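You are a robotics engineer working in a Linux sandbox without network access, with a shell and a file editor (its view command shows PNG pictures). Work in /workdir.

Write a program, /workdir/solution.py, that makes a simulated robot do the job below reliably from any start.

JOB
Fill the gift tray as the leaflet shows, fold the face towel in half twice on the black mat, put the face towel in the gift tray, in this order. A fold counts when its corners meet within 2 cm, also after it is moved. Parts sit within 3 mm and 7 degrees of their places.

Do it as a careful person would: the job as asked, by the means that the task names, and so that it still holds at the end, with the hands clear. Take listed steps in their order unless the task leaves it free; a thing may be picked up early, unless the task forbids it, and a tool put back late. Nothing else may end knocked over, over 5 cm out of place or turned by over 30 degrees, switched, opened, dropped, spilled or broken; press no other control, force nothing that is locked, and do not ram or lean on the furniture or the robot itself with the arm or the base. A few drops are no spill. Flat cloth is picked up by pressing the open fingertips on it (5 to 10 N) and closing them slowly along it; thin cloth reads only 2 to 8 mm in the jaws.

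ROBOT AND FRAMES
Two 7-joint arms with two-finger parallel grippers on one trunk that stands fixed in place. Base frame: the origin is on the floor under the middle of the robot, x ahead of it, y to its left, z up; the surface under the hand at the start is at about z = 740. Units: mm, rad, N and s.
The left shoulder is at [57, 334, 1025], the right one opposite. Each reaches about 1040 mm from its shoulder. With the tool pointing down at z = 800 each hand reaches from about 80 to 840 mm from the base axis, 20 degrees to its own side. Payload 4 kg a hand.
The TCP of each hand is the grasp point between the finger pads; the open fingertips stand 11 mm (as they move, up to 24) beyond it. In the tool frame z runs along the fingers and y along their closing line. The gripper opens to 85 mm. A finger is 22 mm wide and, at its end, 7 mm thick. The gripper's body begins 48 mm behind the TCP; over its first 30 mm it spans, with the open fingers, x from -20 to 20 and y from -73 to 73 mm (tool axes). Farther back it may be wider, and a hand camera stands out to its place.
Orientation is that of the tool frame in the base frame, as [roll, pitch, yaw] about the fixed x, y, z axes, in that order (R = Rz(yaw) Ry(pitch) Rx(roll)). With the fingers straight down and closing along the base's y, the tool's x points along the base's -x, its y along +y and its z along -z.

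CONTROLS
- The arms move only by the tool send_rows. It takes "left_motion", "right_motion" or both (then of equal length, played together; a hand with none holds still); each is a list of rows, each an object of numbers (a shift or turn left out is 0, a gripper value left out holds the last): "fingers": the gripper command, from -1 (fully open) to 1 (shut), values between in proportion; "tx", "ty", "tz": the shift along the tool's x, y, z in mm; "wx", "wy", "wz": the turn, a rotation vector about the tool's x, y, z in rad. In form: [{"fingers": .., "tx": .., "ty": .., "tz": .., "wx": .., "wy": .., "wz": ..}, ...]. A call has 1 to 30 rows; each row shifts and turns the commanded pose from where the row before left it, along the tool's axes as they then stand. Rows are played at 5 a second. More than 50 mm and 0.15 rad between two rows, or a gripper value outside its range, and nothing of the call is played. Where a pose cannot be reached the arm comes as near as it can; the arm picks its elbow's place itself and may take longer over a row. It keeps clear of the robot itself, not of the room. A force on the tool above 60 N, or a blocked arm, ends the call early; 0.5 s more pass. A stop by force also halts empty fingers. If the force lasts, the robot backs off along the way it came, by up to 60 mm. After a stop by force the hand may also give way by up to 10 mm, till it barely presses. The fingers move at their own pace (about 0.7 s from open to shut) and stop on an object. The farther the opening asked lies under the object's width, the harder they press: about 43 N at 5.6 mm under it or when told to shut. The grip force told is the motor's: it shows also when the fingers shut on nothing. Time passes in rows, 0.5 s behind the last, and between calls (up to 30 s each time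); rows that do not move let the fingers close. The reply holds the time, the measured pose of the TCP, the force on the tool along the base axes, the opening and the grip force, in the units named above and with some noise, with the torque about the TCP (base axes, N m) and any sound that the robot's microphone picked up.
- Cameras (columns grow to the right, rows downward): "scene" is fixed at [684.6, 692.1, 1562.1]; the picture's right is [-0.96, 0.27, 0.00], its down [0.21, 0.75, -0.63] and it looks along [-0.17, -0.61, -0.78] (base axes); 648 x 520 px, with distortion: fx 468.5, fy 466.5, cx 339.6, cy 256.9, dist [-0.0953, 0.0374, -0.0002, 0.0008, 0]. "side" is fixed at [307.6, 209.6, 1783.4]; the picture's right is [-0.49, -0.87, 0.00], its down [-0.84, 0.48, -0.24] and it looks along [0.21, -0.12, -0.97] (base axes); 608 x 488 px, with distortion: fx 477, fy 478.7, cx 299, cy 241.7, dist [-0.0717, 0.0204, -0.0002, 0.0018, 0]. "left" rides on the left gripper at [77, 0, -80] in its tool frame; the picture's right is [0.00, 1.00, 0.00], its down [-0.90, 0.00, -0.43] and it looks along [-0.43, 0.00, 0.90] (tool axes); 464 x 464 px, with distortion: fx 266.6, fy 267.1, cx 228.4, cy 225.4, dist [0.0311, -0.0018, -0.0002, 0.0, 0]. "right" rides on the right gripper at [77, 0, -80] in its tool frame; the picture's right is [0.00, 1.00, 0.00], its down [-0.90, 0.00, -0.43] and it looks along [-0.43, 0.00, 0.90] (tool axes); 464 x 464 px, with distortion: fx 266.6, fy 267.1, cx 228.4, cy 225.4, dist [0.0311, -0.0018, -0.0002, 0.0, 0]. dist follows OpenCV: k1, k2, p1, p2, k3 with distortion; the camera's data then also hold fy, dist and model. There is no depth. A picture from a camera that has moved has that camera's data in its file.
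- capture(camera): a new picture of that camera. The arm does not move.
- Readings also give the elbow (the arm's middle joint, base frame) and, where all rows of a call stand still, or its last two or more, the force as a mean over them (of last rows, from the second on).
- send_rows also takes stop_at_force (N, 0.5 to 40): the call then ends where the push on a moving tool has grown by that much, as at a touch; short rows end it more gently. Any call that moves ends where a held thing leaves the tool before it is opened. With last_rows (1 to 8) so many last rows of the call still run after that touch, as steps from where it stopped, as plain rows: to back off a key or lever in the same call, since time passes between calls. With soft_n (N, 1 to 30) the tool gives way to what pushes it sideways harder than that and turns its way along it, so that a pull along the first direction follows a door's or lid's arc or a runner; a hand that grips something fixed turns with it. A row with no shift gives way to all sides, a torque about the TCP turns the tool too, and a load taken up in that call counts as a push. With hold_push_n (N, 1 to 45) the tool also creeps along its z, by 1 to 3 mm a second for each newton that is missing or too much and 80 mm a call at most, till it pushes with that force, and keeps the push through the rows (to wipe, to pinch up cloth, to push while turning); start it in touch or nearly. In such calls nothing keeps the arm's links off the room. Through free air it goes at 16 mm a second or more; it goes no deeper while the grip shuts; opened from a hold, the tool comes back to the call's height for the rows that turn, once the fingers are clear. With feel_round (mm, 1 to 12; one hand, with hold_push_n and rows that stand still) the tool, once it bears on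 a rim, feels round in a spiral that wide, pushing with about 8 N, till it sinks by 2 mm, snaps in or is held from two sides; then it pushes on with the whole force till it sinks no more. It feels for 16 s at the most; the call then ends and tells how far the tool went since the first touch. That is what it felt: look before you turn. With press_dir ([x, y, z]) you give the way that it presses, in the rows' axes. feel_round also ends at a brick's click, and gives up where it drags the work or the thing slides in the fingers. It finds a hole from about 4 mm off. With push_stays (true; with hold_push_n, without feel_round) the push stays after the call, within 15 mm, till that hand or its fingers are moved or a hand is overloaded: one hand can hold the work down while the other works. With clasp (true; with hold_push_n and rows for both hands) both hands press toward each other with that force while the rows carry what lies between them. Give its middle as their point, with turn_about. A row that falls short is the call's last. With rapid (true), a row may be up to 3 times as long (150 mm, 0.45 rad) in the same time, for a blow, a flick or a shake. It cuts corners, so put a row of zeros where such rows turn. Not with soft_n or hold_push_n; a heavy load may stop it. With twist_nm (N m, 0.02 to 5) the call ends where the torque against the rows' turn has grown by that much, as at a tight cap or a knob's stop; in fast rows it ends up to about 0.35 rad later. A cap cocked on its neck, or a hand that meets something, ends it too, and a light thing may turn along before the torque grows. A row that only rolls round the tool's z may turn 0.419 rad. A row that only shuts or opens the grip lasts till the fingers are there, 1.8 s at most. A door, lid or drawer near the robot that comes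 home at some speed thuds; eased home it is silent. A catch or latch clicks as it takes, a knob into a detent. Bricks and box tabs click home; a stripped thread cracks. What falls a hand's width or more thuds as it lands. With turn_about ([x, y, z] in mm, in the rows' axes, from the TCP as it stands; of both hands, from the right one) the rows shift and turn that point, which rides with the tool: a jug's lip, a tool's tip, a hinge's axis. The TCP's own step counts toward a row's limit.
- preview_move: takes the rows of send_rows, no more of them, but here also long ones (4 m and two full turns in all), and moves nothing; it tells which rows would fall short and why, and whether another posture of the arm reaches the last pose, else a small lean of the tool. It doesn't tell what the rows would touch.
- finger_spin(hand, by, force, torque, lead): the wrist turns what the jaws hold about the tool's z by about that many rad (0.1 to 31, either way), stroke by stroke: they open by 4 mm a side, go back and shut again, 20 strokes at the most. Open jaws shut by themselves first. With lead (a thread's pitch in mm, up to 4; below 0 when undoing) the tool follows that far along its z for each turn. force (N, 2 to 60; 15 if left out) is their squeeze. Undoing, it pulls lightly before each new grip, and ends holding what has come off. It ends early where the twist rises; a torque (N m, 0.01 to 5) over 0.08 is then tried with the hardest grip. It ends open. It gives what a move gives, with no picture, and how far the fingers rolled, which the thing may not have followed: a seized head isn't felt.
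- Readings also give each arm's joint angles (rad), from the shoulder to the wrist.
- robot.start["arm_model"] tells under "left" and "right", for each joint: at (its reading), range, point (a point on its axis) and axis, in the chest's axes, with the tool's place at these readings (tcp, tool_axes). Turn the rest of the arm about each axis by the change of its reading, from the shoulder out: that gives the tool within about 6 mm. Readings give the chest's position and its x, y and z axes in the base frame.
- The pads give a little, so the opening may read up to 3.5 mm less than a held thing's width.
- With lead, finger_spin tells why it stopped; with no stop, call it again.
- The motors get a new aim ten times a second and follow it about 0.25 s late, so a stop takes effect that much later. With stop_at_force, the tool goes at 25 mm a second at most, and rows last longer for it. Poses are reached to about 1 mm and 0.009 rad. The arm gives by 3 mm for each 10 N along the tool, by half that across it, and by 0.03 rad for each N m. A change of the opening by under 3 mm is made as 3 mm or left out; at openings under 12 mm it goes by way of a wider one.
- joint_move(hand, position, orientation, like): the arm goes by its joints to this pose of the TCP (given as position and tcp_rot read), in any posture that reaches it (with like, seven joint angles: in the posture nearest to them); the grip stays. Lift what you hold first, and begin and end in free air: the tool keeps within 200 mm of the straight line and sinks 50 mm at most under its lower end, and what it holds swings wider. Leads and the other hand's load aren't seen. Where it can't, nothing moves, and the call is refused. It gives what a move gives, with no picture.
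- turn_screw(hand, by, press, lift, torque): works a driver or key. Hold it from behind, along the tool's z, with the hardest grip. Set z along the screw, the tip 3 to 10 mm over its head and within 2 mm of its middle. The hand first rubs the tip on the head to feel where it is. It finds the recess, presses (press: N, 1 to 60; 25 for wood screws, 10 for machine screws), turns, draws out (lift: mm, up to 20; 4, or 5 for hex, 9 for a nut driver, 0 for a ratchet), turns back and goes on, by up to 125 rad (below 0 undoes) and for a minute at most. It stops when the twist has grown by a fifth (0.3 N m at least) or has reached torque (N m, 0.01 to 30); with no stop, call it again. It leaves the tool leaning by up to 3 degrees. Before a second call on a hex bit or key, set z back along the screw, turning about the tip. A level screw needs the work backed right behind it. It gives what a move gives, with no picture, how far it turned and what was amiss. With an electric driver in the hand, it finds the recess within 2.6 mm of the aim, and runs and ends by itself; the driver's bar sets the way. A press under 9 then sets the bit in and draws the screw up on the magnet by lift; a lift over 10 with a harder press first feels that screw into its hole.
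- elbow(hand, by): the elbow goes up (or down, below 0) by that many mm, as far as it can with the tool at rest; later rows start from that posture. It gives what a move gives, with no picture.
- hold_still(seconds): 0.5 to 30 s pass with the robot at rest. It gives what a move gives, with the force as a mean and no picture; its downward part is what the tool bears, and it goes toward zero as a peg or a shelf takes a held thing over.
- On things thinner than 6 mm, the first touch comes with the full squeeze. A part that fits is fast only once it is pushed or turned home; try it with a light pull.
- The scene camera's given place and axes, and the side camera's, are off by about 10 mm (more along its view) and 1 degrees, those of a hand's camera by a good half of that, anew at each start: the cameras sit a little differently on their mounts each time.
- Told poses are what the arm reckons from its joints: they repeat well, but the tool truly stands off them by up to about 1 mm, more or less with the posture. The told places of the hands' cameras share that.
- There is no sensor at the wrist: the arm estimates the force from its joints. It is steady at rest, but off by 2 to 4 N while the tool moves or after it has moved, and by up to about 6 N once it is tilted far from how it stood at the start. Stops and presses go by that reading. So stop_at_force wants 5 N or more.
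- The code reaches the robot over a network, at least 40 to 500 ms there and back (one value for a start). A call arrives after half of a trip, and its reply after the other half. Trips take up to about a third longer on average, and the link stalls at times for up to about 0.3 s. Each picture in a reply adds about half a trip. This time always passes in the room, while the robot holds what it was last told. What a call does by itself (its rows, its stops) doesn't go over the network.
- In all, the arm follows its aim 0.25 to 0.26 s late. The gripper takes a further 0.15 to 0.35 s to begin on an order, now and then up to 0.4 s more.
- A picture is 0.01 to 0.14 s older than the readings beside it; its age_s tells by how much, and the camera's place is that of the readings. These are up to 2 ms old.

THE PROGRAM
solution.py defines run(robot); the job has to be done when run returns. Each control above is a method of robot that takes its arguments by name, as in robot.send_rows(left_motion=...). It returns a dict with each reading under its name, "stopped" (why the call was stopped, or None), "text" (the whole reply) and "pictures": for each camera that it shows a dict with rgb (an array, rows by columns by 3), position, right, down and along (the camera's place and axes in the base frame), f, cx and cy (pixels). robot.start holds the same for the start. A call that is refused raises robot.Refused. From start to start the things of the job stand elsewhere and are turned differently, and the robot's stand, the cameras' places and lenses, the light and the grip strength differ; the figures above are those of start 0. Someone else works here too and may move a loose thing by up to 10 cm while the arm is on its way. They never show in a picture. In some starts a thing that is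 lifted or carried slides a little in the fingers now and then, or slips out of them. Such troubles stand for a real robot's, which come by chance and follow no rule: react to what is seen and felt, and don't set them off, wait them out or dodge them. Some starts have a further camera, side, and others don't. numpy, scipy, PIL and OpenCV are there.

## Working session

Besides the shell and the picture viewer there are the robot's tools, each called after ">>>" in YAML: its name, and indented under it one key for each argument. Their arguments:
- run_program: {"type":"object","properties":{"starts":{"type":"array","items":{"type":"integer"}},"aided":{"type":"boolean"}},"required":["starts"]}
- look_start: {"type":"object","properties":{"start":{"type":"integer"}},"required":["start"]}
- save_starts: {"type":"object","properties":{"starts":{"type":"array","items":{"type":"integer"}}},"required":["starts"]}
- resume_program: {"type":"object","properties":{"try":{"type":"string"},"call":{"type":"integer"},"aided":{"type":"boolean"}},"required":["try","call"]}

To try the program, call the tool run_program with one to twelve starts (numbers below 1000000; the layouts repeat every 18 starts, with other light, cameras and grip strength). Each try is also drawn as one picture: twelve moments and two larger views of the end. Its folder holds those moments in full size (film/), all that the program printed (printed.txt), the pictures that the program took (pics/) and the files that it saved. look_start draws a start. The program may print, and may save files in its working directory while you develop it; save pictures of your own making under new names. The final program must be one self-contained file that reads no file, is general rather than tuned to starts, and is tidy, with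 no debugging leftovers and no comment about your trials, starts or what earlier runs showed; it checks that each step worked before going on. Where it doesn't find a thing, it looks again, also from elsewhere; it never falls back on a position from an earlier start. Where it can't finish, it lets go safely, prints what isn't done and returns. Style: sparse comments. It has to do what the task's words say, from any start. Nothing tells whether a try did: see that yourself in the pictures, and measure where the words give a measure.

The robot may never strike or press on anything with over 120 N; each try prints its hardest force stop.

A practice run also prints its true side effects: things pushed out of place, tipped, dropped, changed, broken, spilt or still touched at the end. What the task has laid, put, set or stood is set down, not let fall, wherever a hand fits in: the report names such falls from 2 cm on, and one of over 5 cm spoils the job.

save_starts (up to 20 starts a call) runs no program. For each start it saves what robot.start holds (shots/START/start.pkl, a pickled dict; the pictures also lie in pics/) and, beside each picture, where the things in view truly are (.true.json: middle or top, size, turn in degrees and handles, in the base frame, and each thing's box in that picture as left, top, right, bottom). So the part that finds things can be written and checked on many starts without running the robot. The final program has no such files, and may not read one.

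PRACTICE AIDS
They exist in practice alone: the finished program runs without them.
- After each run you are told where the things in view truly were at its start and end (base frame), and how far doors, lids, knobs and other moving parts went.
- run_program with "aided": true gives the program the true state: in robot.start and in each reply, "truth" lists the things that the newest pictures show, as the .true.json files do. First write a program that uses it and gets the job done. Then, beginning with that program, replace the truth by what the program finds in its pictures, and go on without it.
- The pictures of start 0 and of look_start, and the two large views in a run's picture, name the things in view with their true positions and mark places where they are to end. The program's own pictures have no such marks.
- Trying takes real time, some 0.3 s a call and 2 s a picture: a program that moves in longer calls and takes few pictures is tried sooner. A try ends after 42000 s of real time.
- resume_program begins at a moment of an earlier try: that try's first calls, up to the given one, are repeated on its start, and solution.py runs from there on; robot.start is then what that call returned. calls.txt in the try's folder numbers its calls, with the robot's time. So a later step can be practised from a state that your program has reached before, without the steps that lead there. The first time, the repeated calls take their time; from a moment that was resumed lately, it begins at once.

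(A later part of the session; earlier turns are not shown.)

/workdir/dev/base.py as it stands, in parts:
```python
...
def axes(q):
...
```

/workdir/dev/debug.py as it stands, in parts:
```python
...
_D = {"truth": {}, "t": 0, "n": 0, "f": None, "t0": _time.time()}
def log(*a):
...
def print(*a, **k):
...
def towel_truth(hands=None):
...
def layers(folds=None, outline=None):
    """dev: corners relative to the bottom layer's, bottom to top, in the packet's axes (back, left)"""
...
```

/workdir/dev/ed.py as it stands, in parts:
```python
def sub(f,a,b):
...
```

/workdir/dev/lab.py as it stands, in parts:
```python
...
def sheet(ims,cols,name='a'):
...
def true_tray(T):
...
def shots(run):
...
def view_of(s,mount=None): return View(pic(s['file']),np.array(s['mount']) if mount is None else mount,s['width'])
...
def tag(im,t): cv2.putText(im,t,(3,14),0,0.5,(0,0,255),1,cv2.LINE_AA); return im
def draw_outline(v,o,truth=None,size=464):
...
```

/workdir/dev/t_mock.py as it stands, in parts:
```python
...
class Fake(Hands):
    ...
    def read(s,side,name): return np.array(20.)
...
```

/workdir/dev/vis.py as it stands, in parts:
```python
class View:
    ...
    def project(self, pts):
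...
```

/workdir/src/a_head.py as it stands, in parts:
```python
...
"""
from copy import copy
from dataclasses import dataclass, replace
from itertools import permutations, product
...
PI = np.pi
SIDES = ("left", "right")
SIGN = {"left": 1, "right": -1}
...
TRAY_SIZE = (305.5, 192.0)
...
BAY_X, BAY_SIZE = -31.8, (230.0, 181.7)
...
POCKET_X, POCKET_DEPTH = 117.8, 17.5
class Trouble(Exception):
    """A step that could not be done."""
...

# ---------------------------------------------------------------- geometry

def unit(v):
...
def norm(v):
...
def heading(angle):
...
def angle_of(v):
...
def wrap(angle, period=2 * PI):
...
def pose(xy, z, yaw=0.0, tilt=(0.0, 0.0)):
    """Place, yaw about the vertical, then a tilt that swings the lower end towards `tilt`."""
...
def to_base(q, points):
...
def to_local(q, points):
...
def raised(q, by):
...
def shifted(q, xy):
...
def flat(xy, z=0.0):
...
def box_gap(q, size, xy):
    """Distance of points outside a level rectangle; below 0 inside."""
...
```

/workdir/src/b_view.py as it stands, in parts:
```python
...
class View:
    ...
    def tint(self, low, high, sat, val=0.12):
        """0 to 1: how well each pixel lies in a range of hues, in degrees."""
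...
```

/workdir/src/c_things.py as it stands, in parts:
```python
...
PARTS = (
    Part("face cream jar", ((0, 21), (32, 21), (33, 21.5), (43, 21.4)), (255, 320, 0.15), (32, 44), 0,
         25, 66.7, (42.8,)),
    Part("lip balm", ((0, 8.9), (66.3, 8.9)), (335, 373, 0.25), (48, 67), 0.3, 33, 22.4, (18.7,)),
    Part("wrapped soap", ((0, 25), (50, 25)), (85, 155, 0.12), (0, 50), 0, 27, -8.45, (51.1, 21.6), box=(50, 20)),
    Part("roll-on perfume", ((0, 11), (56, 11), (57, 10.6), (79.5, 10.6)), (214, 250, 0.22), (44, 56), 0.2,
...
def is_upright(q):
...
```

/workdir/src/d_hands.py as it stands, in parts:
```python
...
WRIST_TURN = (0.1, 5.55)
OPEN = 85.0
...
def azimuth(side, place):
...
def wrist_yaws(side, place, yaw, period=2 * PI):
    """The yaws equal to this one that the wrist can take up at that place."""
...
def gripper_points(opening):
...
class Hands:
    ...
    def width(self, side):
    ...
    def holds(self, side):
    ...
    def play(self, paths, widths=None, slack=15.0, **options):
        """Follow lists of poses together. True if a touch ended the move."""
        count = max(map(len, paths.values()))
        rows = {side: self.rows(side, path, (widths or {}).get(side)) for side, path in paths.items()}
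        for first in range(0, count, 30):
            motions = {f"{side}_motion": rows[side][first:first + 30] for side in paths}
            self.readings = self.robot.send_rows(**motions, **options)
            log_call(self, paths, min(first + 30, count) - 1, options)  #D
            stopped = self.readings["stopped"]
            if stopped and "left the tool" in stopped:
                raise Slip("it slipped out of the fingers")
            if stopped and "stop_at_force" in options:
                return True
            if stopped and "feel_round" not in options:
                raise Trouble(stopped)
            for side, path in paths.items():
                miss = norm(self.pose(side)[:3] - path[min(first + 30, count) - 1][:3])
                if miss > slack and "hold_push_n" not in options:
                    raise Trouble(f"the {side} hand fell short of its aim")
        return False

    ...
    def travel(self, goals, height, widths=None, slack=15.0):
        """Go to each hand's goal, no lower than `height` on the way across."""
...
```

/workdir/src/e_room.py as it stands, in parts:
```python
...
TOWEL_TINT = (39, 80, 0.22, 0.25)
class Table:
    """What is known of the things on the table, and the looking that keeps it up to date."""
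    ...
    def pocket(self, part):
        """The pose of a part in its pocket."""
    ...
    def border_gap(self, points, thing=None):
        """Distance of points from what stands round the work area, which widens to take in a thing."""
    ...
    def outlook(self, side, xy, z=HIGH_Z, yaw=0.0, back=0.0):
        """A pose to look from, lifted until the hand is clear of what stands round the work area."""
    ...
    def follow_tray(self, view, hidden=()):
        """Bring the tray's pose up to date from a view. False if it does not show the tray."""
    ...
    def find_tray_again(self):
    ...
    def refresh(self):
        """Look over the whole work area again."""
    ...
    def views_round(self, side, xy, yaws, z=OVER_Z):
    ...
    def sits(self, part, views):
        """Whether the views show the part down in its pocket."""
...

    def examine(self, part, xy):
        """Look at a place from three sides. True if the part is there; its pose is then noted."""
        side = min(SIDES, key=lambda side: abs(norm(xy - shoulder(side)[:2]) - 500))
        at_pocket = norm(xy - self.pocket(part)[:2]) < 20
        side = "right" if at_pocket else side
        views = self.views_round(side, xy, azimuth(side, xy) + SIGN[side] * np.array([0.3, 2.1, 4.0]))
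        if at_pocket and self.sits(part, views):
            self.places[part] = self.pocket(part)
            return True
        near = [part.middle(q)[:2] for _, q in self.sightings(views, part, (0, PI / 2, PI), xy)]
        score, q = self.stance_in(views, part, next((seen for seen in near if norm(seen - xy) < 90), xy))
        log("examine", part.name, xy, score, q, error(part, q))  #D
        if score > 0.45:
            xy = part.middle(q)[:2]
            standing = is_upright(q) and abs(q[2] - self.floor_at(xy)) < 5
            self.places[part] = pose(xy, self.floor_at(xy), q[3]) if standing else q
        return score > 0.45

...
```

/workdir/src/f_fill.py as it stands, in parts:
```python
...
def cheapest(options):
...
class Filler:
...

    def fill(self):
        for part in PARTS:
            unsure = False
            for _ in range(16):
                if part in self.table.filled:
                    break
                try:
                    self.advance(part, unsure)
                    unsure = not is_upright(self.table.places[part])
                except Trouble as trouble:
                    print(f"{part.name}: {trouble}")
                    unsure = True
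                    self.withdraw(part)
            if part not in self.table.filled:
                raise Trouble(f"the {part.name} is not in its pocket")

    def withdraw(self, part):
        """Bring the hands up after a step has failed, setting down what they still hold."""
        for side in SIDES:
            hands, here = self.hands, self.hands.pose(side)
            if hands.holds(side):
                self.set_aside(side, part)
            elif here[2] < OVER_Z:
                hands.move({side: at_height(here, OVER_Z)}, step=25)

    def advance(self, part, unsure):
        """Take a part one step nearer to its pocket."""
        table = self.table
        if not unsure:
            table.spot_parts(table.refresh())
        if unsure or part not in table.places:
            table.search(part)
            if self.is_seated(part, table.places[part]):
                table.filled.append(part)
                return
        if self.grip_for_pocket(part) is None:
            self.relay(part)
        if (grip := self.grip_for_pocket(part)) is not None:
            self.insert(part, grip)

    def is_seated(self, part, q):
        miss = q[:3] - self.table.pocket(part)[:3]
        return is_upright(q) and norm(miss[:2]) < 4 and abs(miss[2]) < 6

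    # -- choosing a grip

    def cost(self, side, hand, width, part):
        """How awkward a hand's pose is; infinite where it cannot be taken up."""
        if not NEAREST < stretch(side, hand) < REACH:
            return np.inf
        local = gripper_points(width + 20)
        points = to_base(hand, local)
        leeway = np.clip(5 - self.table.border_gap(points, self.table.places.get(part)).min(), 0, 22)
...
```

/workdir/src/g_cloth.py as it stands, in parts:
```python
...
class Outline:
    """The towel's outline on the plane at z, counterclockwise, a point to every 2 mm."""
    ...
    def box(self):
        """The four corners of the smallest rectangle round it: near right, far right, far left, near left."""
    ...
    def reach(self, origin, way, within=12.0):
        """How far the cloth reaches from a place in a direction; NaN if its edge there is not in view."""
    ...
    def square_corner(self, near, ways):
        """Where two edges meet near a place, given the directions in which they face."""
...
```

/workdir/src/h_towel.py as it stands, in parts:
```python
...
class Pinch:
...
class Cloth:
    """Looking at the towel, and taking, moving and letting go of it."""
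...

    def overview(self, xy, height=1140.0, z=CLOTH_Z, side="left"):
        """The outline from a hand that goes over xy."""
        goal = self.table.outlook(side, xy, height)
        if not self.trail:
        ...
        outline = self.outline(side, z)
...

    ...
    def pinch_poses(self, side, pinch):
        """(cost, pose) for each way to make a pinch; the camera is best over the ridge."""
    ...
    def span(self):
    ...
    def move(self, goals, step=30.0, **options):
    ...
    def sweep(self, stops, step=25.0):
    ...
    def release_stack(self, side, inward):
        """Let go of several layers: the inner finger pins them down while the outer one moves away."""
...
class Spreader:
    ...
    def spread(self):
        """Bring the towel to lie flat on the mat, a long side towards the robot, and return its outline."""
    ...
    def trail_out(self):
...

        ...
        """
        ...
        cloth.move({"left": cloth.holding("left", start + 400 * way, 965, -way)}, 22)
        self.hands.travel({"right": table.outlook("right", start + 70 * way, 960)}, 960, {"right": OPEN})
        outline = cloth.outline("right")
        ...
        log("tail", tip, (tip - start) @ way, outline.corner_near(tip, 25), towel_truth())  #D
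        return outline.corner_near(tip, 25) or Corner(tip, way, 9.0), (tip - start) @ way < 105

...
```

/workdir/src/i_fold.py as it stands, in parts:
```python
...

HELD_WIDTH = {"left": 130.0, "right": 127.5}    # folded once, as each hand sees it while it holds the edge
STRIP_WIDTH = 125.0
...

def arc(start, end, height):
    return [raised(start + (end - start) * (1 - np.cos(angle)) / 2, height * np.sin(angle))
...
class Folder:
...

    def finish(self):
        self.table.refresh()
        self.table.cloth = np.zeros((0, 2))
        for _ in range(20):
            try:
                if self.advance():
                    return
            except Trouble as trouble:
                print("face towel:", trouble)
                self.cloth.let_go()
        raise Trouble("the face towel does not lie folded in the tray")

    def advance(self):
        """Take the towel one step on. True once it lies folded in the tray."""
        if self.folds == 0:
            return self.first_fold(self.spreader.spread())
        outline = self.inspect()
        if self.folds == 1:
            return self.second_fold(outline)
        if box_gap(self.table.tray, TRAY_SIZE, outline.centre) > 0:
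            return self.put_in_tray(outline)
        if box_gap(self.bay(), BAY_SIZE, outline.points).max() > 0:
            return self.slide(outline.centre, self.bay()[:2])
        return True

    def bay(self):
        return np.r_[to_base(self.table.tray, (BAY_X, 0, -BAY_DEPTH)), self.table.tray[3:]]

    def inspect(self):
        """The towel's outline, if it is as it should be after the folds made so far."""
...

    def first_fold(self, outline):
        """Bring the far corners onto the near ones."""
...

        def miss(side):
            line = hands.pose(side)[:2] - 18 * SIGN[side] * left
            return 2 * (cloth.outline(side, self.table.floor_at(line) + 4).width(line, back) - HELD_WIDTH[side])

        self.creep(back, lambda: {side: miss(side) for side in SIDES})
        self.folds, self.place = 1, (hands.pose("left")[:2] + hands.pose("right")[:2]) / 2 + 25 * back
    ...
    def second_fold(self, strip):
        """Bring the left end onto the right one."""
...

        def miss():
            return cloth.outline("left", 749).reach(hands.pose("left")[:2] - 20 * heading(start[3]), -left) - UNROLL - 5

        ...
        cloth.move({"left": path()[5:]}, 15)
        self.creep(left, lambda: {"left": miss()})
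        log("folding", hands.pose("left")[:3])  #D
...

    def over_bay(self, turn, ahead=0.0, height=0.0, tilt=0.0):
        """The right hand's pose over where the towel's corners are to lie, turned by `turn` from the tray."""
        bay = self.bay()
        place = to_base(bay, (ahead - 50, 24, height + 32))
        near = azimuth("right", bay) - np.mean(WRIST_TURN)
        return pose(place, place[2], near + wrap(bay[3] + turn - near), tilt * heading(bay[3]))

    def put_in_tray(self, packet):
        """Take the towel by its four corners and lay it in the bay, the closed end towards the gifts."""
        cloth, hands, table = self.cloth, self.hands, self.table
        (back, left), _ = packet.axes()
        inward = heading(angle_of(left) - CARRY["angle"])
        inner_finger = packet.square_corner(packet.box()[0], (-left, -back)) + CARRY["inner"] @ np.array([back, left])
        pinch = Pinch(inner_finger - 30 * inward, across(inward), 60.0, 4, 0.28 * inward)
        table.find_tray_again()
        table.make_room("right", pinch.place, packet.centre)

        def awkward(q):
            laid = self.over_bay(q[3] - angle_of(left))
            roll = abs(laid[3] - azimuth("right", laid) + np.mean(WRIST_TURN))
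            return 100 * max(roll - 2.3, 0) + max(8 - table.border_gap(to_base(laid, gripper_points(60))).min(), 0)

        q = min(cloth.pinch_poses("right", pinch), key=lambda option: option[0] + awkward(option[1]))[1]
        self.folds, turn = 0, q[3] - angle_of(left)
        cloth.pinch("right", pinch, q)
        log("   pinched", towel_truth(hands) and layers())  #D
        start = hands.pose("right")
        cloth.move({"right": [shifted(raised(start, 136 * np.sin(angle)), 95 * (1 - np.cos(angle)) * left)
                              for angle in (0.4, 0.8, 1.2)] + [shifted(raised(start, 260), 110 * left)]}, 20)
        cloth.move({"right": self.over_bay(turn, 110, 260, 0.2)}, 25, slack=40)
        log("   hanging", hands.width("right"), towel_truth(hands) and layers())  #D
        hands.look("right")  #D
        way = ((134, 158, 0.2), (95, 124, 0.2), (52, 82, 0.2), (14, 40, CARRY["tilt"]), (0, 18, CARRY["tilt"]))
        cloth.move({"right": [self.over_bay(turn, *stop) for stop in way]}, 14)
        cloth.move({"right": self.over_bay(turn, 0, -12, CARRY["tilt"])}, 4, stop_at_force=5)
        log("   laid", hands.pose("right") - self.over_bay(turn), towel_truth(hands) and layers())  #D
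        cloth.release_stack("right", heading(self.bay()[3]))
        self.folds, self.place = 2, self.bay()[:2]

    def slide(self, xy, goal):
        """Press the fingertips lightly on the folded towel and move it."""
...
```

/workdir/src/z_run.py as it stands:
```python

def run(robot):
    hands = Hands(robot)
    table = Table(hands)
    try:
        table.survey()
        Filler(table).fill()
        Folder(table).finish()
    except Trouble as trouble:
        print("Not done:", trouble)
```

View /workdir/view/a.png

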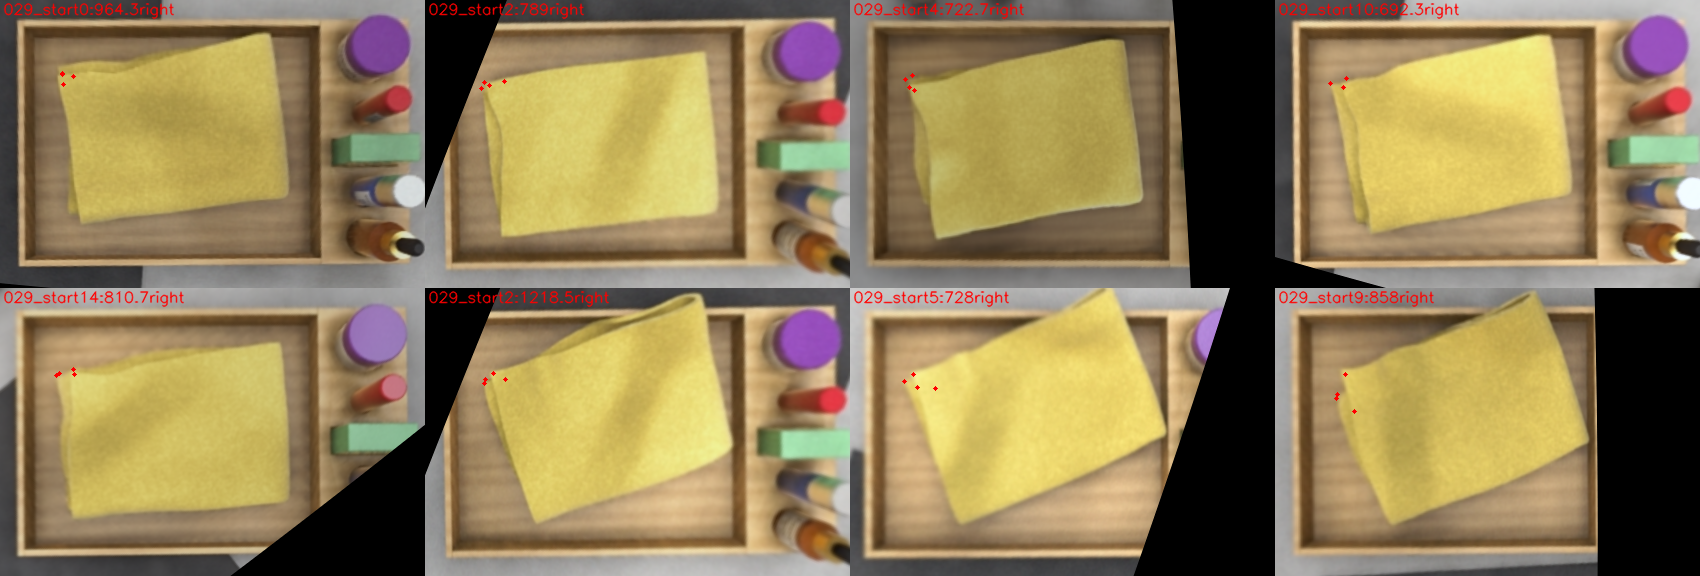

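```bash
cd /workdir && for s in 15 9 10 4 2 0 1 5 7 13 14 17; do echo "== $s"; grep -E "creep|STRIP|folding" runs/029_start$s/log.txt | sed 's/open.*//' | awk '/STRIP/{print; skip=1; next} /folding/{if(skip){skip=0}; next} !skip' | cut -c1-150; done
```

```text
== 15
 705.1    creep 37.65 31.65 [410.3 176.6] [ 408.1 -137.5] TRUE [[410,-157,758],[351,-147,755],[344,208,745],[411,194,773]] 
 708.4    creep nan 1.01 [379.8 177.4] [ 379.2 -137.8] TRUE [[381,-157,758],[344,-145,755],[343,208,745],[381,195,773]] 
 727.1 STRIP [140.8  371.02] 359.08 [126.4  138.61] 0.93 R (5 -3 4) L (18 -13 8)
== 9
 746.7    creep 3.63 34.65 [362.5 180.6] [ 375.1 -135.8] TRUE [[375,-148,770],[314,-152,746],[301,206,745],[364,199,758]] 
 749.0    creep 2.69 6.66 [358.7 180.7] [ 345.3 -137.2] TRUE [[345,-149,770],[312,-153,747],[297,206,745],[360,199,757]] 
 751.3    creep 1.67 9.17 [355.8 180.8] [ 338.5 -137.3] TRUE [[338,-149,770],[307,-153,747],[295,205,745],[357,199,758]] 
 766.3 STRIP [132.42 370.56] 360.15 [129.73 127.86] 0.94 R (-7 3 4) L (6 -7 14)
== 10
 585.8    creep -6.78 15.6 [464.5 283. ] [477.  -28.9] TRUE [[425,-47,745],[479,-46,758],[465,297,767],[407,308,744]] 
 588.4    creep -3.58 4.11 [464.9 283. ] [461.5 -30.1] TRUE [[420,-46,745],[463,-47,758],[466,297,768],[407,308,744]] 
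 591.0    creep -0.75 1.24 [464.7 283.4] [456.9 -29.8] TRUE [[416,-45,745],[459,-47,759],[466,297,768],[406,308,744]] 
 604.5 STRIP [130.59 371.88] 358.81 [125.36 128.34] 0.94 R (9 -1 21) L (-4 -7 8)
 935.3    creep -3.75 27.34 [463.9 282.6] [451.4 -31.1] TRUE [[454,-49,757],[394,-46,747],[406,307,743],[465,302,757]] 
 937.9    creep -3.83 4.42 [464.6 282.8] [424. -30.] TRUE [[426,-48,757],[388,-44,747],[406,308,743],[466,302,757]] 
 940.4    creep -3.73 8.45 [464.4 282.7] [419.8 -30. ] TRUE [[422,-48,757],[384,-44,747],[406,307,743],[465,301,757]] 
 956.2 STRIP [132.07 368.8 ] 357.31 [129.93 124.2 ] 0.93 R (-7 1 13) L (4 -1 14)
== 4
 612.2    creep 5.59 20.2 [512.6 279.8] [512.6 -37.7] TRUE [[514,298,756],[454,308,745],[458,-48,754],[514,-56,759]] 
 614.6    creep 2.48 -2.09 [507.2 280. ] [491.9 -37.3] TRUE [[509,299,756],[448,306,745],[455,-47,755],[493,-56,759]] 
 629.5 STRIP [131.97 369.67] 363.26 [123.63 126.41] 0.95 R (5 -6 4) L (2 -13 15)
1246.7    creep 2.6 12.79 [514.5 283.1] [533.  -31.6] TRUE [[514,292,775],[458,309,745],[480,-44,751],[535,-51,758]] 
1249.1    creep 2.96 4.31 [512.3 283.1] [520.3 -32.8] TRUE [[512,292,776],[458,309,745],[475,-43,751],[523,-52,758]] 
1251.5    creep 3.04 -1.5 [509.7 282.9] [516.6 -32.8] TRUE [[509,292,775],[458,310,745],[475,-44,751],[519,-52,758]] 
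== 2
 688.0    creep -4.14 26.97 [364.2 221.6] [375.  -91.4] TRUE [[366,244,757],[307,247,743],[319,-107,748],[376,-110,757]] 
 690.6    creep -4.57 -2.07 [364.  221.4] [348.3 -91.9] TRUE [[366,244,758],[307,247,743],[310,-105,748],[350,-110,757]] 
 704.0 STRIP [129.25 369.06] 359.2 [126.39 123.17] 0.95 R (10 -3 17) L (0 -7 13)
1109.0    creep -0.46 23.52 [365.  219.7] [372. -93.] TRUE [[308,247,744],[365,240,757],[374,-112,756],[319,-108,746]] 
1111.7    creep 1.31 -1.05 [364.9 219.8] [348.9 -93.3] TRUE [[307,247,744],[365,240,757],[351,-112,756],[311,-106,745]] 
1129.5 STRIP [129.24 370.32] 358.9 [126.64 121.64] 0.95 R (6 -3 17) L (0 -9 10)
== 0
 829.1    creep 8.41 7.62 [513.1 364.2] [517.1  47.2] TRUE [[460,42,745],[519,31,758],[515,384,757],[456,398,744]] 
 832.7    creep 6.3 4.26 [505.5 363.3] [510.4  47.5] TRUE [[459,43,745],[512,31,759],[507,383,758],[454,397,745]] 
 836.2    creep 4.75 -1.74 [498.6 363.7] [505.6  46.9] TRUE [[461,43,745],[507,31,757],[500,384,758],[454,397,745]] 
 855.8 STRIP [131.18 372.15] 359.69 [126.46 127.95] 0.95 R (8 -11 15) L (-9 -16 10)
1393.2    creep 8.92 7.52 [518.3 362.8] [519.4  48.2] TRUE [[521,384,757],[463,397,743],[464,40,745],[520,31,758]] 
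1396.8    creep 8.7 4.21 [509.9 363.3] [512.   45.9] TRUE [[512,384,757],[461,396,743],[465,40,745],[514,29,757]] 
1400.4    creep 9.25 -2.04 [500.7 363.6] [507.6  46.2] TRUE [[502,384,757],[461,396,743],[465,40,745],[509,29,757]] 
== 1
 852.7    creep 3.37 10.9 [516.8 129.7] [ 504.9 -186.9] TRUE [[520,150,757],[461,160,745],[454,-198,748],[505,-206,758]] 
 856.2    creep 2.84 0.87 [513.5 129.7] [ 494.1 -186.8] TRUE [[517,150,757],[460,159,745],[450,-196,748],[494,-206,757]] 
 872.5 STRIP [131.58 372.59] 363.08 [125.47 128.26] 0.95 R (7 -7 12) L (-2 -9 13)
== 5
 607.5    creep 34.42 33.36 [510.2 283.2] [513.2 -33.8] TRUE [[452,313,743],[510,300,774],[516,-54,757],[455,-46,753]] 
 610.0    creep 11.83 0.09 [479.7 283.1] [482.9 -34.4] TRUE [[450,312,743],[480,300,774],[485,-55,757],[445,-45,753]] 
 612.3    creep 1.93 2.93 [467.9 282.4] [482.8 -34.3] TRUE [[445,311,743],[468,299,774],[485,-55,757],[446,-45,753]] 
 626.3 STRIP [128.83 373.01] 361.78 [123.24 126.4 ] 0.96 R (5 -6 15) L (-4 -14 8)
== 7
 588.7    creep -3.77 12.51 [464.3 250.2] [474.7 -61.2] TRUE [[464,265,771],[407,277,743],[421,-78,748],[477,-81,758]] 
 591.2    creep -3.79 5.15 [464.7 250. ] [462.3 -61.8] TRUE [[464,265,771],[407,277,743],[418,-78,748],[465,-81,758]] 
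 593.8    creep -3.7 1.59 [464.7 249.8] [457.  -62.2] TRUE [[464,265,771],[407,277,743],[416,-76,749],[460,-81,758]] 
 606.8 STRIP [130.82 368.18] 358.44 [124.99 124.47] 0.94 R (6 -2 12) L (4 -6 9)
== 13
 526.6    creep -0.63 13.92 [515.9 377.1] [520.4  62.9] TRUE [[466,49,745],[524,46,759],[517,398,755],[458,405,743]] 
 528.9    creep -0.81 7.61 [515.5 377. ] [507.1  62.1] TRUE [[465,49,745],[510,44,756],[517,398,755],[458,405,743]] 
 531.1    creep -0.8 1.29 [515.5 376.9] [499.6  61.7] TRUE [[461,50,745],[503,44,756],[517,398,755],[458,404,743]] 
 544.2 STRIP [130.8 367.7] 356.81 [126.26 126.14] 0.95 R (4 -3 16) L (-5 -10 10)
== 14
 692.2    creep 2.17 16.64 [364.8 359.5] [371.6  47.3] TRUE [[375,25,755],[319,33,745],[307,391,743],[366,381,758]] 
 694.5    creep -0.13 6.82 [362.1 359.7] [354.5  46.6] TRUE [[358,24,754],[310,34,745],[307,391,743],[363,381,758]] 
 696.7    creep 0.1 1.33 [362.  359.4] [347.8  47. ] TRUE [[351,25,755],[307,35,745],[307,391,743],[363,381,758]] 
 710.5 STRIP [129.49 371.73] 360.93 [126.22 126.47] 0.95 R (4 -7 11) L (-6 -13 10)
== 17
 502.4    creep 2.39 20.31 [466.  317.3] [470.2   0.5] TRUE [[417,-11,745],[472,-17,756],[468,339,756],[409,346,743]] 
 504.9    creep 5.21 5.49 [464.2 317.4] [450.2   0.6] TRUE [[408,-8,745],[451,-17,756],[466,339,756],[409,346,743]] 
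 507.5    creep -0.72 3.92 [458.6 317.5] [444.1   0.4] TRUE [[404,-8,745],[446,-17,756],[460,339,756],[405,345,743]] 
 527.7 STRIP [132.04 368.05] 360.01 [124.66 126.31] 0.94 R (5 -4 20) L (-3 -9 12)
```

```bash
cd /workdir && cat > dev/t_cr.py <<'EOF'
exec(open('/workdir/dev/lab.py').read())
ims=[]
for arg in sys.argv[1:]:
    run,t=arg.split(':'); side={'l':'left','r':'right'}[t[-1]]; s=min((s for s in shots(run) if s['side']==side),key=lambda s:abs(s['t']-float(t[:-1])))
    v=view_of(s); o=Outline(v,s['hand'][:2],746)
    im=draw_outline(v,o,s['truth'],380)
    line=s['hand'][:2]-(0,18*SIGN[side])
    for d in (-12,12):
        P=np.round((463-v.project(flat(line+np.array([(-80,d),(120,d)]),746)))*380/464).astype(int); cv2.line(im,tuple(P[0]),tuple(P[1]),(255,0,0),1)
    ims.append(tag(im,arg))
sheet(ims,4)
EOF
python dev/t_cr.py 029_start15:705l 029_start15:708l 029_start5:610l 029_start5:612l 029_start0:829l 029_start0:836l 029_start9:749r 029_start9:751.3r
```

```text
(no output)
```

View /workdir/view/a.png

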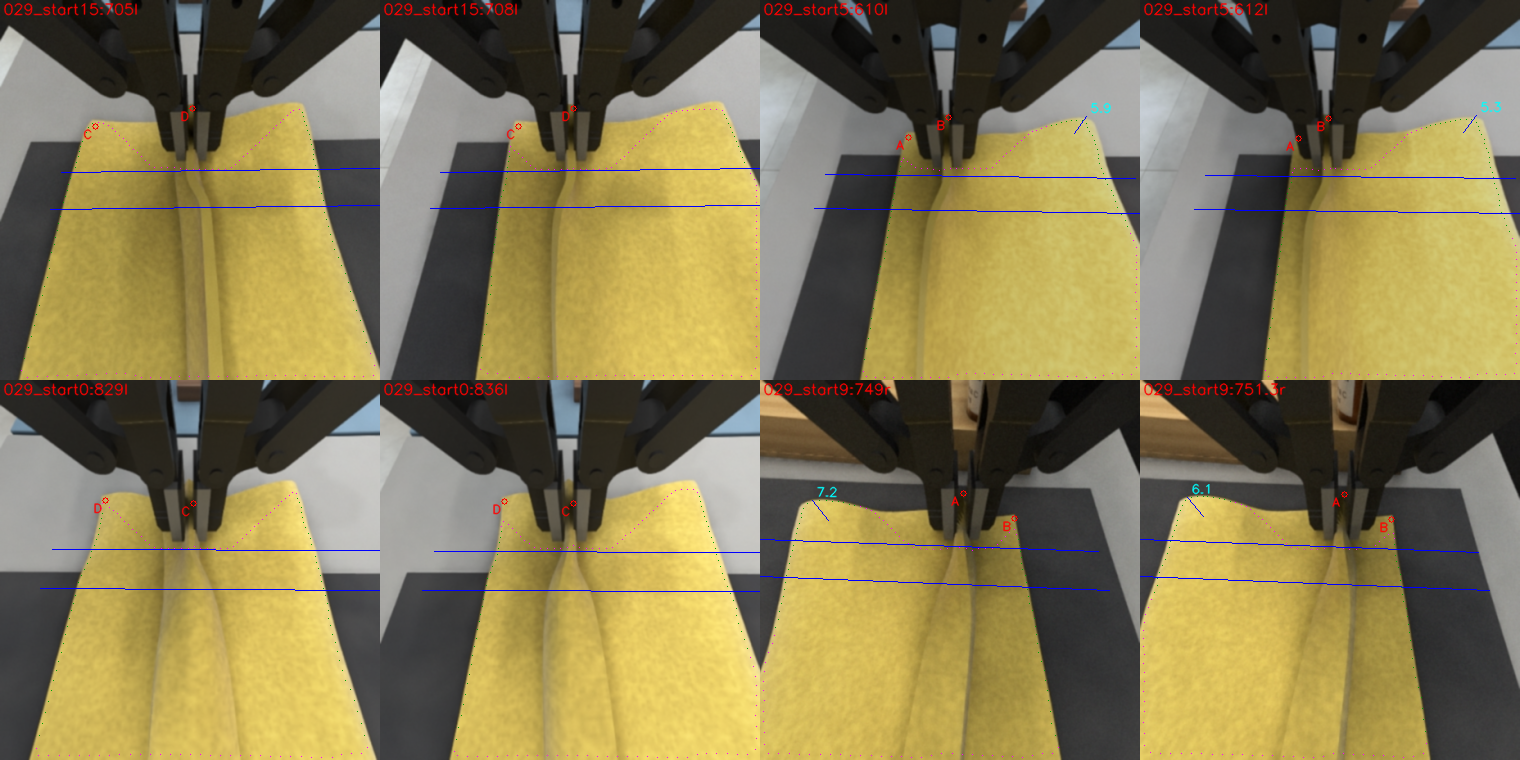

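```bash
cd /workdir && python dev/t_cr.py 029_start4:612l 029_start4:612.2r 029_start4:614.6r 029_start4:629.5l 029_start2:688l 029_start2:688r 029_start2:690.6r 029_start2:704l; for s in 4 2; do grep -E "overview|folding" runs/029_start$s/log.txt | grep -A1 folding | head -2 | sed 's/\[<.*>\]//' | cut -c1-250; done; awk '$2>585 && $2<625' runs/029_start4/moves.txt | cut -c1-170
```

```text
 614.6 folding [507.2 280.  781.8] [491.9 -37.3 781.8]
 629.5 overview 46297.6 [[453, -60], [585, -57], [576, 312], [444, 309]]  TRUE [[449,293,760],[447,306,745],[455,-47,755],[460,-53,759]] open 0.52 top 760.0 sides [20,353,9,346]
 690.6 folding [364.  221.4 782.4] [348.3 -91.9 780.5]
 704.0 overview 45428.48 [[307, -117], [437, -116], [434, 253], [305, 252]]  TRUE [[304,240,756],[304,247,743],[310,-105,748],[320,-108,765]] open 0.53 top 765.0 sides [15,352,20,348]
297 586.7 left [669.3  290.1  792.5    1.59   0.    -0.  ] miss [ 0.41 -0.08  0.   -0.    0.   -0.  ] w 36.0 0.0 F [0.6, 0.7, 0.2] j7 1.185 {} 
298 589.1 left [669.6  289.4  768.5    1.59  -0.     0.  ] miss [ 0.71 -0.78 14.   -0.   -0.    0.  ] w 36.5 0.5 F [0.0, 1.8, 2.9] j7 1.176 {'stop_at_force': 5} stopped i
299 593.8 left [669.7  289.8  769.5    1.59   0.    -0.  ] miss [ 0.1   0.4   1.    0.    0.01 -0.  ] w 4.3 26.4 F [-1.9, 0.5, 6.8] j7 1.176 {'hold_push_n': 7} 
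300 597.1 right [672.6  -30.5  880.3   -1.55   0.     0.  ] miss [-0.1   0.54  0.3   0.    0.    0.  ] w 85.3 0.0 F [1.3, -1.7, -0.3] j7 1.117 {} 
302 598.9 right [670.7  -30.3  792.2   -1.55  -0.    -0.  ] miss [ 0.69 -1.11 -0.3   0.   -0.   -0.  ] w 36.5 0.1 F [-1.0, -0.2, 0.0] j7 1.107 {} 
303 601.3 right [670.2  -29.4  768.4   -1.55  -0.    -0.  ] miss [ 0.19 -0.21 13.9   0.   -0.   -0.  ] w 36.5 0.5 F [-1.3, -1.0, 2.5] j7 1.105 {'stop_at_force': 5} stoppe
304 605.5 right [669.3  -27.9  768.7   -1.55   0.     0.01] miss [-0.9   1.5   0.3  -0.    0.    0.01] w 4.3 21.5 F [-2.6, -0.4, 8.0] j7 1.101 {'hold_push_n': 7} 
305 607.0 left [679.4  289.3  780.5    1.59   0.    -0.  ] miss [-0.2  -0.49 -1.    0.    0.    0.  ] w 4.3 26.2 F [-1.1, 0.9, 0.2] j7 1.196 {} 
305 607.0 right [679.7  -29.2  776.6   -1.55   0.     0.  ] miss [ 0.4  -1.29 -4.9   0.    0.   -0.  ] w 4.3 21.9 F [-2.0, -1.1, -1.0] j7 1.112 {} 
306 612.2 left [512.6  279.8  780.9    1.59   0.    -0.  ] miss [ 0.01 -0.15 -0.6   0.    0.    0.  ] w 4.3 26.7 F [0.2, 0.4, -0.2] j7 0.986 {} 
306 612.2 right [512.6  -37.7  781.7   -1.55   0.     0.  ] miss [ 0.31  0.05  0.2   0.    0.   -0.  ] w 4.3 22.1 F [0.0, 0.1, 1.1] j7 0.941 {} 
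309 614.6 left [507.2  280.   781.8    1.59   0.    -0.  ] miss [ 0.19  0.19  0.9  -0.   -0.   -0.  ] w 4.3 26.9 F [-0.6, -0.4, -1.0] j7 0.981 {} 
309 614.6 right [491.9  -37.3  781.8   -1.55   0.     0.  ] miss [-0.5   0.38  0.1  -0.    0.    0.  ] w 4.3 22.0 F [1.2, -1.0, 0.5] j7 0.913 {} 
312 619.8 left [507.9  279.4  781.     1.59   0.    -0.  ] miss [ 0.7 -0.6 -0.8 -0.   0.   0. ] w 44.1 0.0 F [0.9, 0.9, -0.1] j7 0.981 {} 
312 619.8 right [492.   -37.4  781.8   -1.55   0.     0.  ] miss [ 0.1 -0.1  0.   0.   0.   0. ] w 44.4 0.1 F [0.9, -1.1, 0.2] j7 0.915 {} 
313 621.4 left [507.3  279.7  817.2    1.59   0.    -0.  ] miss [-0.6  0.3  0.2  0.   0.   0. ] w 44.1 0.1 F [1.5, 0.3, 0.2] j7 1.019 {} 
313 621.4 right [492.3  -37.   818.    -1.55   0.     0.  ] miss [ 0.3  0.4  0.2 -0.   0.   0. ] w 44.4 0.0 F [0.8, -1.2, -1.7] j7 0.916 {} 
314 622.7 left [507.6  279.7  897.6    1.59   0.    -0.  ] miss [0.3 0.  0.4 0.  0.  0. ] w 44.1 0.1 F [-0.6, 0.1, -0.7] j7 1.1 {} 
314 622.7 right [491.7  -37.4  898.    -1.55   0.     0.  ] miss [-0.6 -0.4  0.  -0.   0.   0. ] w 44.4 0.0 F [-0.1, -1.1, -0.2] j7 0.939 {} 
```

View /workdir/view/a.png

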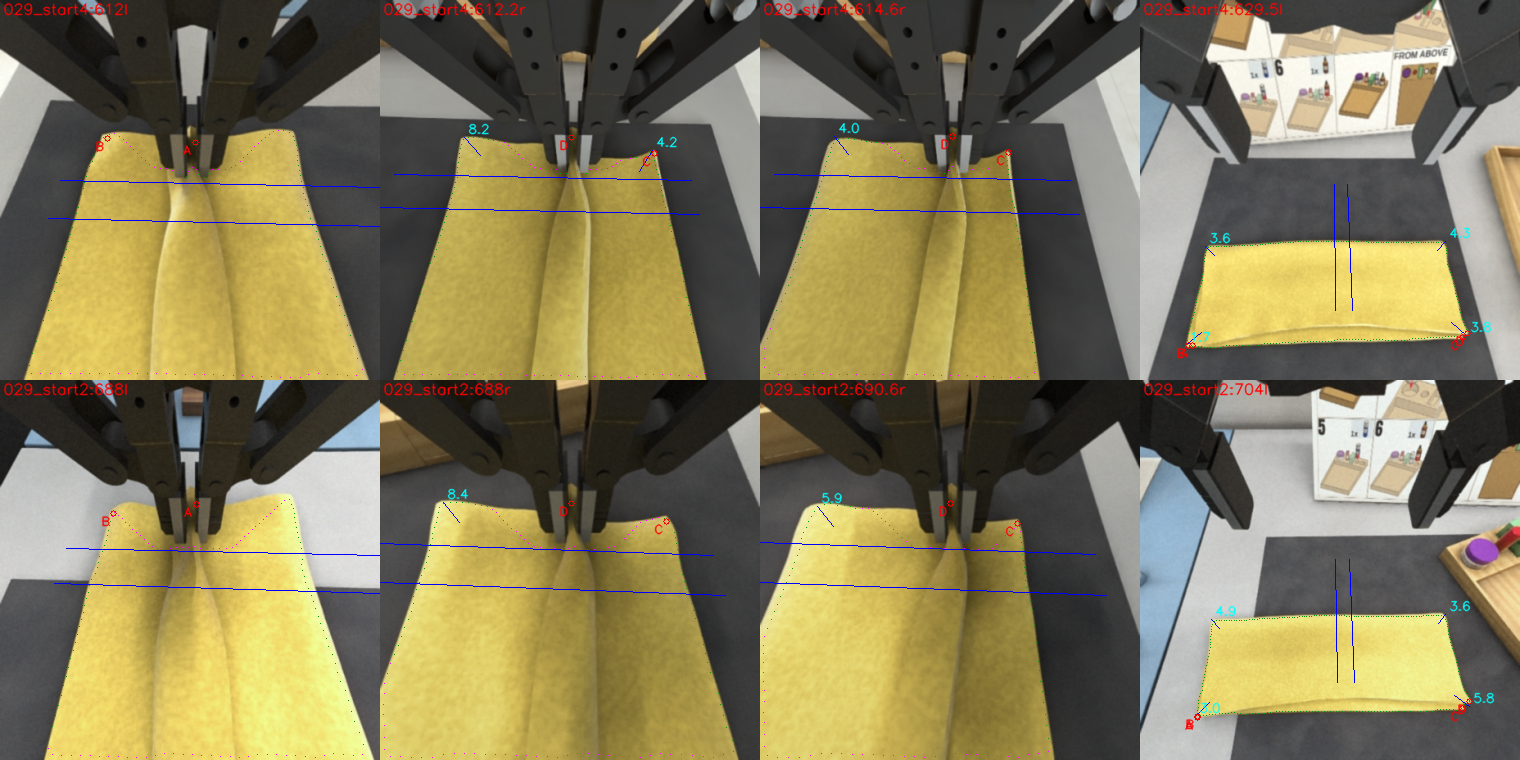

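```bash
cd /workdir && cp -r src /tmp/src_029 && python - <<'EOF'
exec(open('/workdir/dev/ed.py').read())
# hands
sub('d_hands.py','''            self.readings = self.robot.send_rows(**motions, **options)
''','''            try:
                self.readings = self.robot.send_rows(**motions, **options)
            except self.robot.Refused as refusal:
                raise Trouble(refusal) from None
''')
sub('a_head.py','from copy import copy\n','from contextlib import suppress\nfrom copy import copy\n')

# spreading
sub('h_towel.py','''        self.hands.travel({"right": table.outlook("right", start + 70 * way, 960)}, 960, {"right": OPEN})''',
 '''        self.hands.travel({"right": table.outlook("right", start + 70 * way, 960)}, 960, {"right": OPEN}, 80)''')
sub('h_towel.py','(tip - start) @ way < 105','(tip - start) @ way < 128')
sub('h_towel.py','''    def overview(self, xy,''','''    def look_past(self, side):
        """A view without the cloth that this hand holds."""
        view = self.hands.look(side)
        yellow = (view.tint(*TOWEL_TINT[:3]) > 0.5).astype(np.uint8)
        view.clear[cv2.dilate(cv2.erode(yellow, np.ones((5, 5))), np.ones((17, 17))) > 0] = 0
        return view

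    def overview(self, xy,''')

# filling
span('f_fill.py','    def fill(self):','    def withdraw(self, part):','''    def fill(self):
        """Put in the parts that are missing, in the leaflet's order, until all are seen to sit."""
        for _ in range(3):
            for part in PARTS:
                self.put_in(part)
            self.table.check_pockets()
            if len(self.table.filled) == len(PARTS):
                return
        raise Trouble("the parts do not stay in their pockets")

    def put_in(self, part):
        unsure = part in self.table.places and self.is_seated(part, self.table.places[part])
        for _ in range(16):
            if part in self.table.filled:
                return
            try:
                self.advance(part, unsure)
                unsure = not is_upright(self.table.places[part])
            except Trouble as trouble:
                print(f"{part.name}: {trouble}")
                unsure = True
                insist(self.withdraw, part)
        if part not in self.table.filled:
            raise Trouble(f"the {part.name} does not come to sit in its pocket")

''')
sub('a_head.py','''# ---------------------------------------------------------------- geometry
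''','''def insist(action, *arguments):
    for _ in range(2):
        with suppress(Trouble):
            return action(*arguments)
    return action(*arguments)


# ---------------------------------------------------------------- geometry
''')
sub('e_room.py','''    def examine(self, part, xy):''','''    def check_pockets(self):
        """Strike off the parts that are no longer seen to sit in their pockets."""
        self.find_tray_again()
        row = to_base(self.tray, (POCKET_X, 0, 0))[:2]
        views = self.views_round("right", row, wrist_yaws("right", row, self.tray[3], PI), 940)
        self.follow_tray(views[-1])
        for part in [part for part in self.filled if not self.sits(part, views)]:
            if not (self.examine(part, self.pocket(part)[:2]) and self.is_seated(part)):
                self.filled.remove(part)

    def is_seated(self, part):
        miss = self.places[part][:3] - self.pocket(part)[:3]
        return is_upright(self.places[part]) and norm(miss[:2]) < 4 and abs(miss[2]) < 6

    def examine(self, part, xy):''')
span('f_fill.py','    def is_seated(self, part, q):','    # -- choosing a grip','')
sub('f_fill.py','if self.is_seated(part, table.places[part]):','if table.is_seated(part):')
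sub('f_fill.py','self.is_seated(part, self.table.places[part])','self.table.is_seated(part)')

# folding
span('i_fold.py','HELD_WIDTH =','def arc(','''HELD_WIDTH = {"left": 130.0, "right": 126.5}    # folded once, as each hand sees it while it holds the edge
LEAD = 10.0         # of the upper layer in the first fold: half of what the inner layers gain in the second
UNROLL = 41.0       # how far beyond the fingers a held edge comes to lie
PINCH_LINE = 52.0   # of the second fold's pinch, from the open side
# After each fold, the lengths and widths that the towel has if its corners meet.
FOLDED_SIZE = {1: ((345, 372), (118, 134)), 2: ((170, 195), (118, 137))}
CARRY = {"line": 36.0, "depth": 22.0, "opening": 60.0, "tilt": 0.28, "swing": -0.09, "push": 7}


''')
span('i_fold.py','    def finish(self):','    def bay(self):','''    def finish(self):
        self.table.refresh()
        self.table.cloth = np.zeros((0, 2))
        for _ in range(30):
            try:
                if self.advance():
                    return
            except Trouble as trouble:
                print("face towel:", trouble)
                insist(self.cloth.let_go)
        raise Trouble("the face towel does not come to lie folded in the tray")

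    def advance(self):
        """Take the towel one step on. True once it lies folded in the tray."""
        if self.folds == 0:
            return self.first_fold(self.spreader.spread())
        if self.folds == 1:
            return self.second_fold(self.inspect("left"))
        self.table.find_tray_again()
        packet = self.inspect("right")
        if box_gap(self.table.tray, TRAY_SIZE, packet.centre) > 0:
            return self.put_in_tray(packet)
        log("   out of bay", box_gap(self.bay(), BAY_SIZE, packet.points).max(), to_local(self.bay(), flat(packet.box(), 750))[:, :2].round().tolist())  #D
        if box_gap(self.bay(), BAY_SIZE, packet.points).max() > 12:
            self.folds = 0
            raise Trouble("it hangs over the tray's rim")
        return True

''')
span('i_fold.py','    def inspect(self):','    def first_fold(self','''    def inspect(self, side):
        """The towel's outline, if it is as it should be after the folds made so far."""
        folds, self.folds = self.folds, 0
        for _ in range(2):
            outline = self.cloth.overview(self.place + (40, 0), 1010, 742 + 8 * folds, side)
            near, self.place = norm(outline.centre - self.place) < 40, outline.centre
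            if near and outline.seen.all():
                break
        ways, size = outline.axes()
        short, long = ways[np.argsort(size)]
        length = outline.width(outline.centre, long)
        widths = [outline.width(outline.centre + end * (length / 2 - 35) * long, short) for end in (-1, 1)]
        log(("", "STRIP", "PACKET")[folds], size, length, np.array(widths), outline.area / np.prod(size), layers(folds, outline))  #D
        (shortest, longest), (narrowest, widest) = FOLDED_SIZE[folds]
        if not (shortest < length < longest and all(narrowest < width < widest for width in widths)
                and outline.area > 0.87 * np.prod(size)):
            raise Trouble("its corners do not meet")
        self.folds = folds
        return outline

    def creep(self, sides, back, miss_of):
        """Bring the held edge on until it is where it belongs, or comes no nearer."""
        misses = np.nan_to_num([miss_of(side) for side in sides])
        for _ in range(3):
            log("   creep", misses, *[self.hands.pose(side)[:2] for side in sides], towel_truth())  #D
            if misses.max() < 3.5:
                return
            here = {side: self.hands.pose(side) for side in sides}
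            there = {side: shifted(here[side], -miss * back) for side, miss in zip(sides, np.clip(misses, 0, 30))}
            self.cloth.sweep([{side: raised((here[side] + there[side]) / 2, 16) for side in sides}, there], 8)
            seen = np.array([miss_of(side) for side in sides])
            misses = np.where(np.isnan(seen), misses / 2, seen * (seen < 0.7 * misses))

''')
sub('i_fold.py','self.creep(back, lambda: {side: miss(side) for side in SIDES})','self.creep(SIDES, back, miss)')
sub('i_fold.py','''        def miss():
            return cloth.outline("left", 749).reach(hands.pose("left")[:2]''','''        def miss(side):
            return cloth.outline(side, 749).reach(hands.pose(side)[:2]''')
sub('i_fold.py','self.creep(left, lambda: {"left": miss()})','self.creep(["left"], left, miss)')
span('i_fold.py','    def over_bay(self',None,'''    def over_bay(self, turn, ahead=0.0, height=0.0, tilt=0.0):
        """The right hand's pose over where the towel's corners are to lie, turned by `turn` from the tray."""
        bay = self.bay()
        way = bay[3] + CARRY["swing"]
        place = to_base(bay, (-50, 24, height + 32))
        near = azimuth("right", bay) - np.mean(WRIST_TURN)
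        return pose(place[:2] + ahead * heading(way), place[2], near + wrap(way + turn - near), tilt * heading(way))

    def put_in_tray(self, packet):
        """Take the towel by its four corners and lay it in the bay, the closed end towards the gifts."""
        cloth, hands, table = self.cloth, self.hands, self.table
        (back, left), _ = packet.axes()
        corner = packet.square_corner(packet.box()[0], (-left, -back))
        pinch = Pinch(corner + CARRY["line"] * back + CARRY["depth"] * left, -back, CARRY["opening"], 4, CARRY["tilt"] * left)

        def awkward(q):
            laid = self.over_bay(q[3] - angle_of(left))
            roll = abs(laid[3] - azimuth("right", laid) + np.mean(WRIST_TURN))
            return 100 * max(roll - 2.3, 0) + max(8 - table.border_gap(to_base(laid, gripper_points(60))).min(), 0)

        q = cheapest((cost + awkward(q), q) for cost, q in cloth.pinch_poses("right", pinch))[1]
        self.folds, turn = 0, q[3] - angle_of(left)
        cloth.pinch("right", pinch, q)
        log("   pinched", towel_truth(hands) and layers())  #D
        start = hands.pose("right")
        cloth.move({"right": [shifted(raised(start, 136 * np.sin(angle)), 95 * (1 - np.cos(angle)) * left)
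                              for angle in (0.4, 0.8, 1.2)] + [shifted(raised(start, 260), 110 * left)]}, 20)
        cloth.move({"right": self.over_bay(turn, 110, 260, 0.2)}, 25, slack=40)
        if not table.follow_tray(cloth.look_past("right")):
            cloth.move({"right": self.over_bay(turn, 30, 300)}, 25, slack=80)
            if not table.follow_tray(cloth.look_past("right")):
                raise Trouble("the tray is not where it was")
        log("   hanging", hands.width("right"), layers())  #D
        way = ((110, 260, 0.2), (134, 158, 0.2), (95, 124, 0.2), (52, 82, 0.2), (14, 40, 0.05), (0, 18, 0.05))
        cloth.move({"right": [self.over_bay(turn, *stop) for stop in way]}, 14)
        cloth.move({"right": self.over_bay(turn, 0, -12, 0.05)}, 4, stop_at_force=5)
        log("   laid", hands.pose("right") - self.over_bay(turn), hands.width("right"), towel_truth(hands) and layers())  #D
        cloth.release_stack("right", heading(self.bay()[3]))
        self.folds, self.place = 2, self.bay()[:2]
''')
open('src/z_run.py','w').write('''

def run(robot):
    table = Table(Hands(robot))
    filler, folder = Filler(table), Folder(table)
    steps = [("find the mat and the gift tray", table.survey),
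             ("fill the gift tray", filler.fill),
             ("fold the face towel twice and put it in the gift tray", folder.finish),
             ("see that the gifts still sit in their pockets", filler.fill)]
    for done, (_, step) in enumerate(steps):
        try:
            step()
        except Trouble as trouble:
            print(f"Stopped: {trouble}. Not done: {'; '.join(name for name, _ in steps[done:])}.")
            return
    print("Done.")
''')
EOF
cat > dev/t_hang.py <<'EOF'
exec(open('/workdir/dev/lab.py').read())
class H:
    def look(self,side): return view_of(s)
for arg in "029_start0:933.9 029_start2:764.7 029_start4:694.7 029_start10:666.5 029_start14:785.1 029_start1:947.7 029_start7:678.1 029_start13:611.5".split():
    run,t=arg.split(':'); s=min((s for s in shots(run) if s['side']=='right'),key=lambda s:abs(s['t']-float(t)))
    _D['truth']=s['truth']
    for off in ((1,1),(-70,60)):
        T=Table(H()); T.mat=pose((0,900),742); T.tray=shifted(true_tray(s['truth']),off); T.filled=list(PARTS)
        T.follow_tray(Cloth(T).look_past('right'))
EOF
python dev/t_hang.py | cut -c55-150
```

```text
  0.  ] 0.88 err [0.3 0.2 0. ] 0.2
 -0.  ] 0.75 err [-0.7  1.  -2. ] 0.4
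  0.  ] 0.7 err [-0.2  0.2  0. ] 0.6
  0.  ] 0.56 err [-0.1 -1.2 -2. ] 0.6
 -0.  ] 0.73 err [-0.4 -0.7  0. ] -0.1
 -0.  ] 0.55 err [-0.8 -5.7  0. ] -0.1
  0.  ] 0.6 err [2.7 2.1 0. ] 0.1
  0.  ] 0.0 err [-70.  60.   0.] 0.0
  0.  ] 0.82 err [-1.3  2.3  0. ] 0.3
  0.  ] 0.0 err [-70.  60.   0.] 0.0
  0.  ] 0.82 err [-0.8 -0.3  0. ] -0.2
  0.  ] 0.0 err [-70.  60.   0.] 0.0
  0.  ] 0.77 err [-0.6 -1.  -0. ] -0.2
  0.  ] 0.0 err [-70.  60.   0.] 0.0
  0.  ] 0.7 err [-0.1  1.8  0. ] -1.3
] 0.0 err [-70.  60.   0.] 0.0
```

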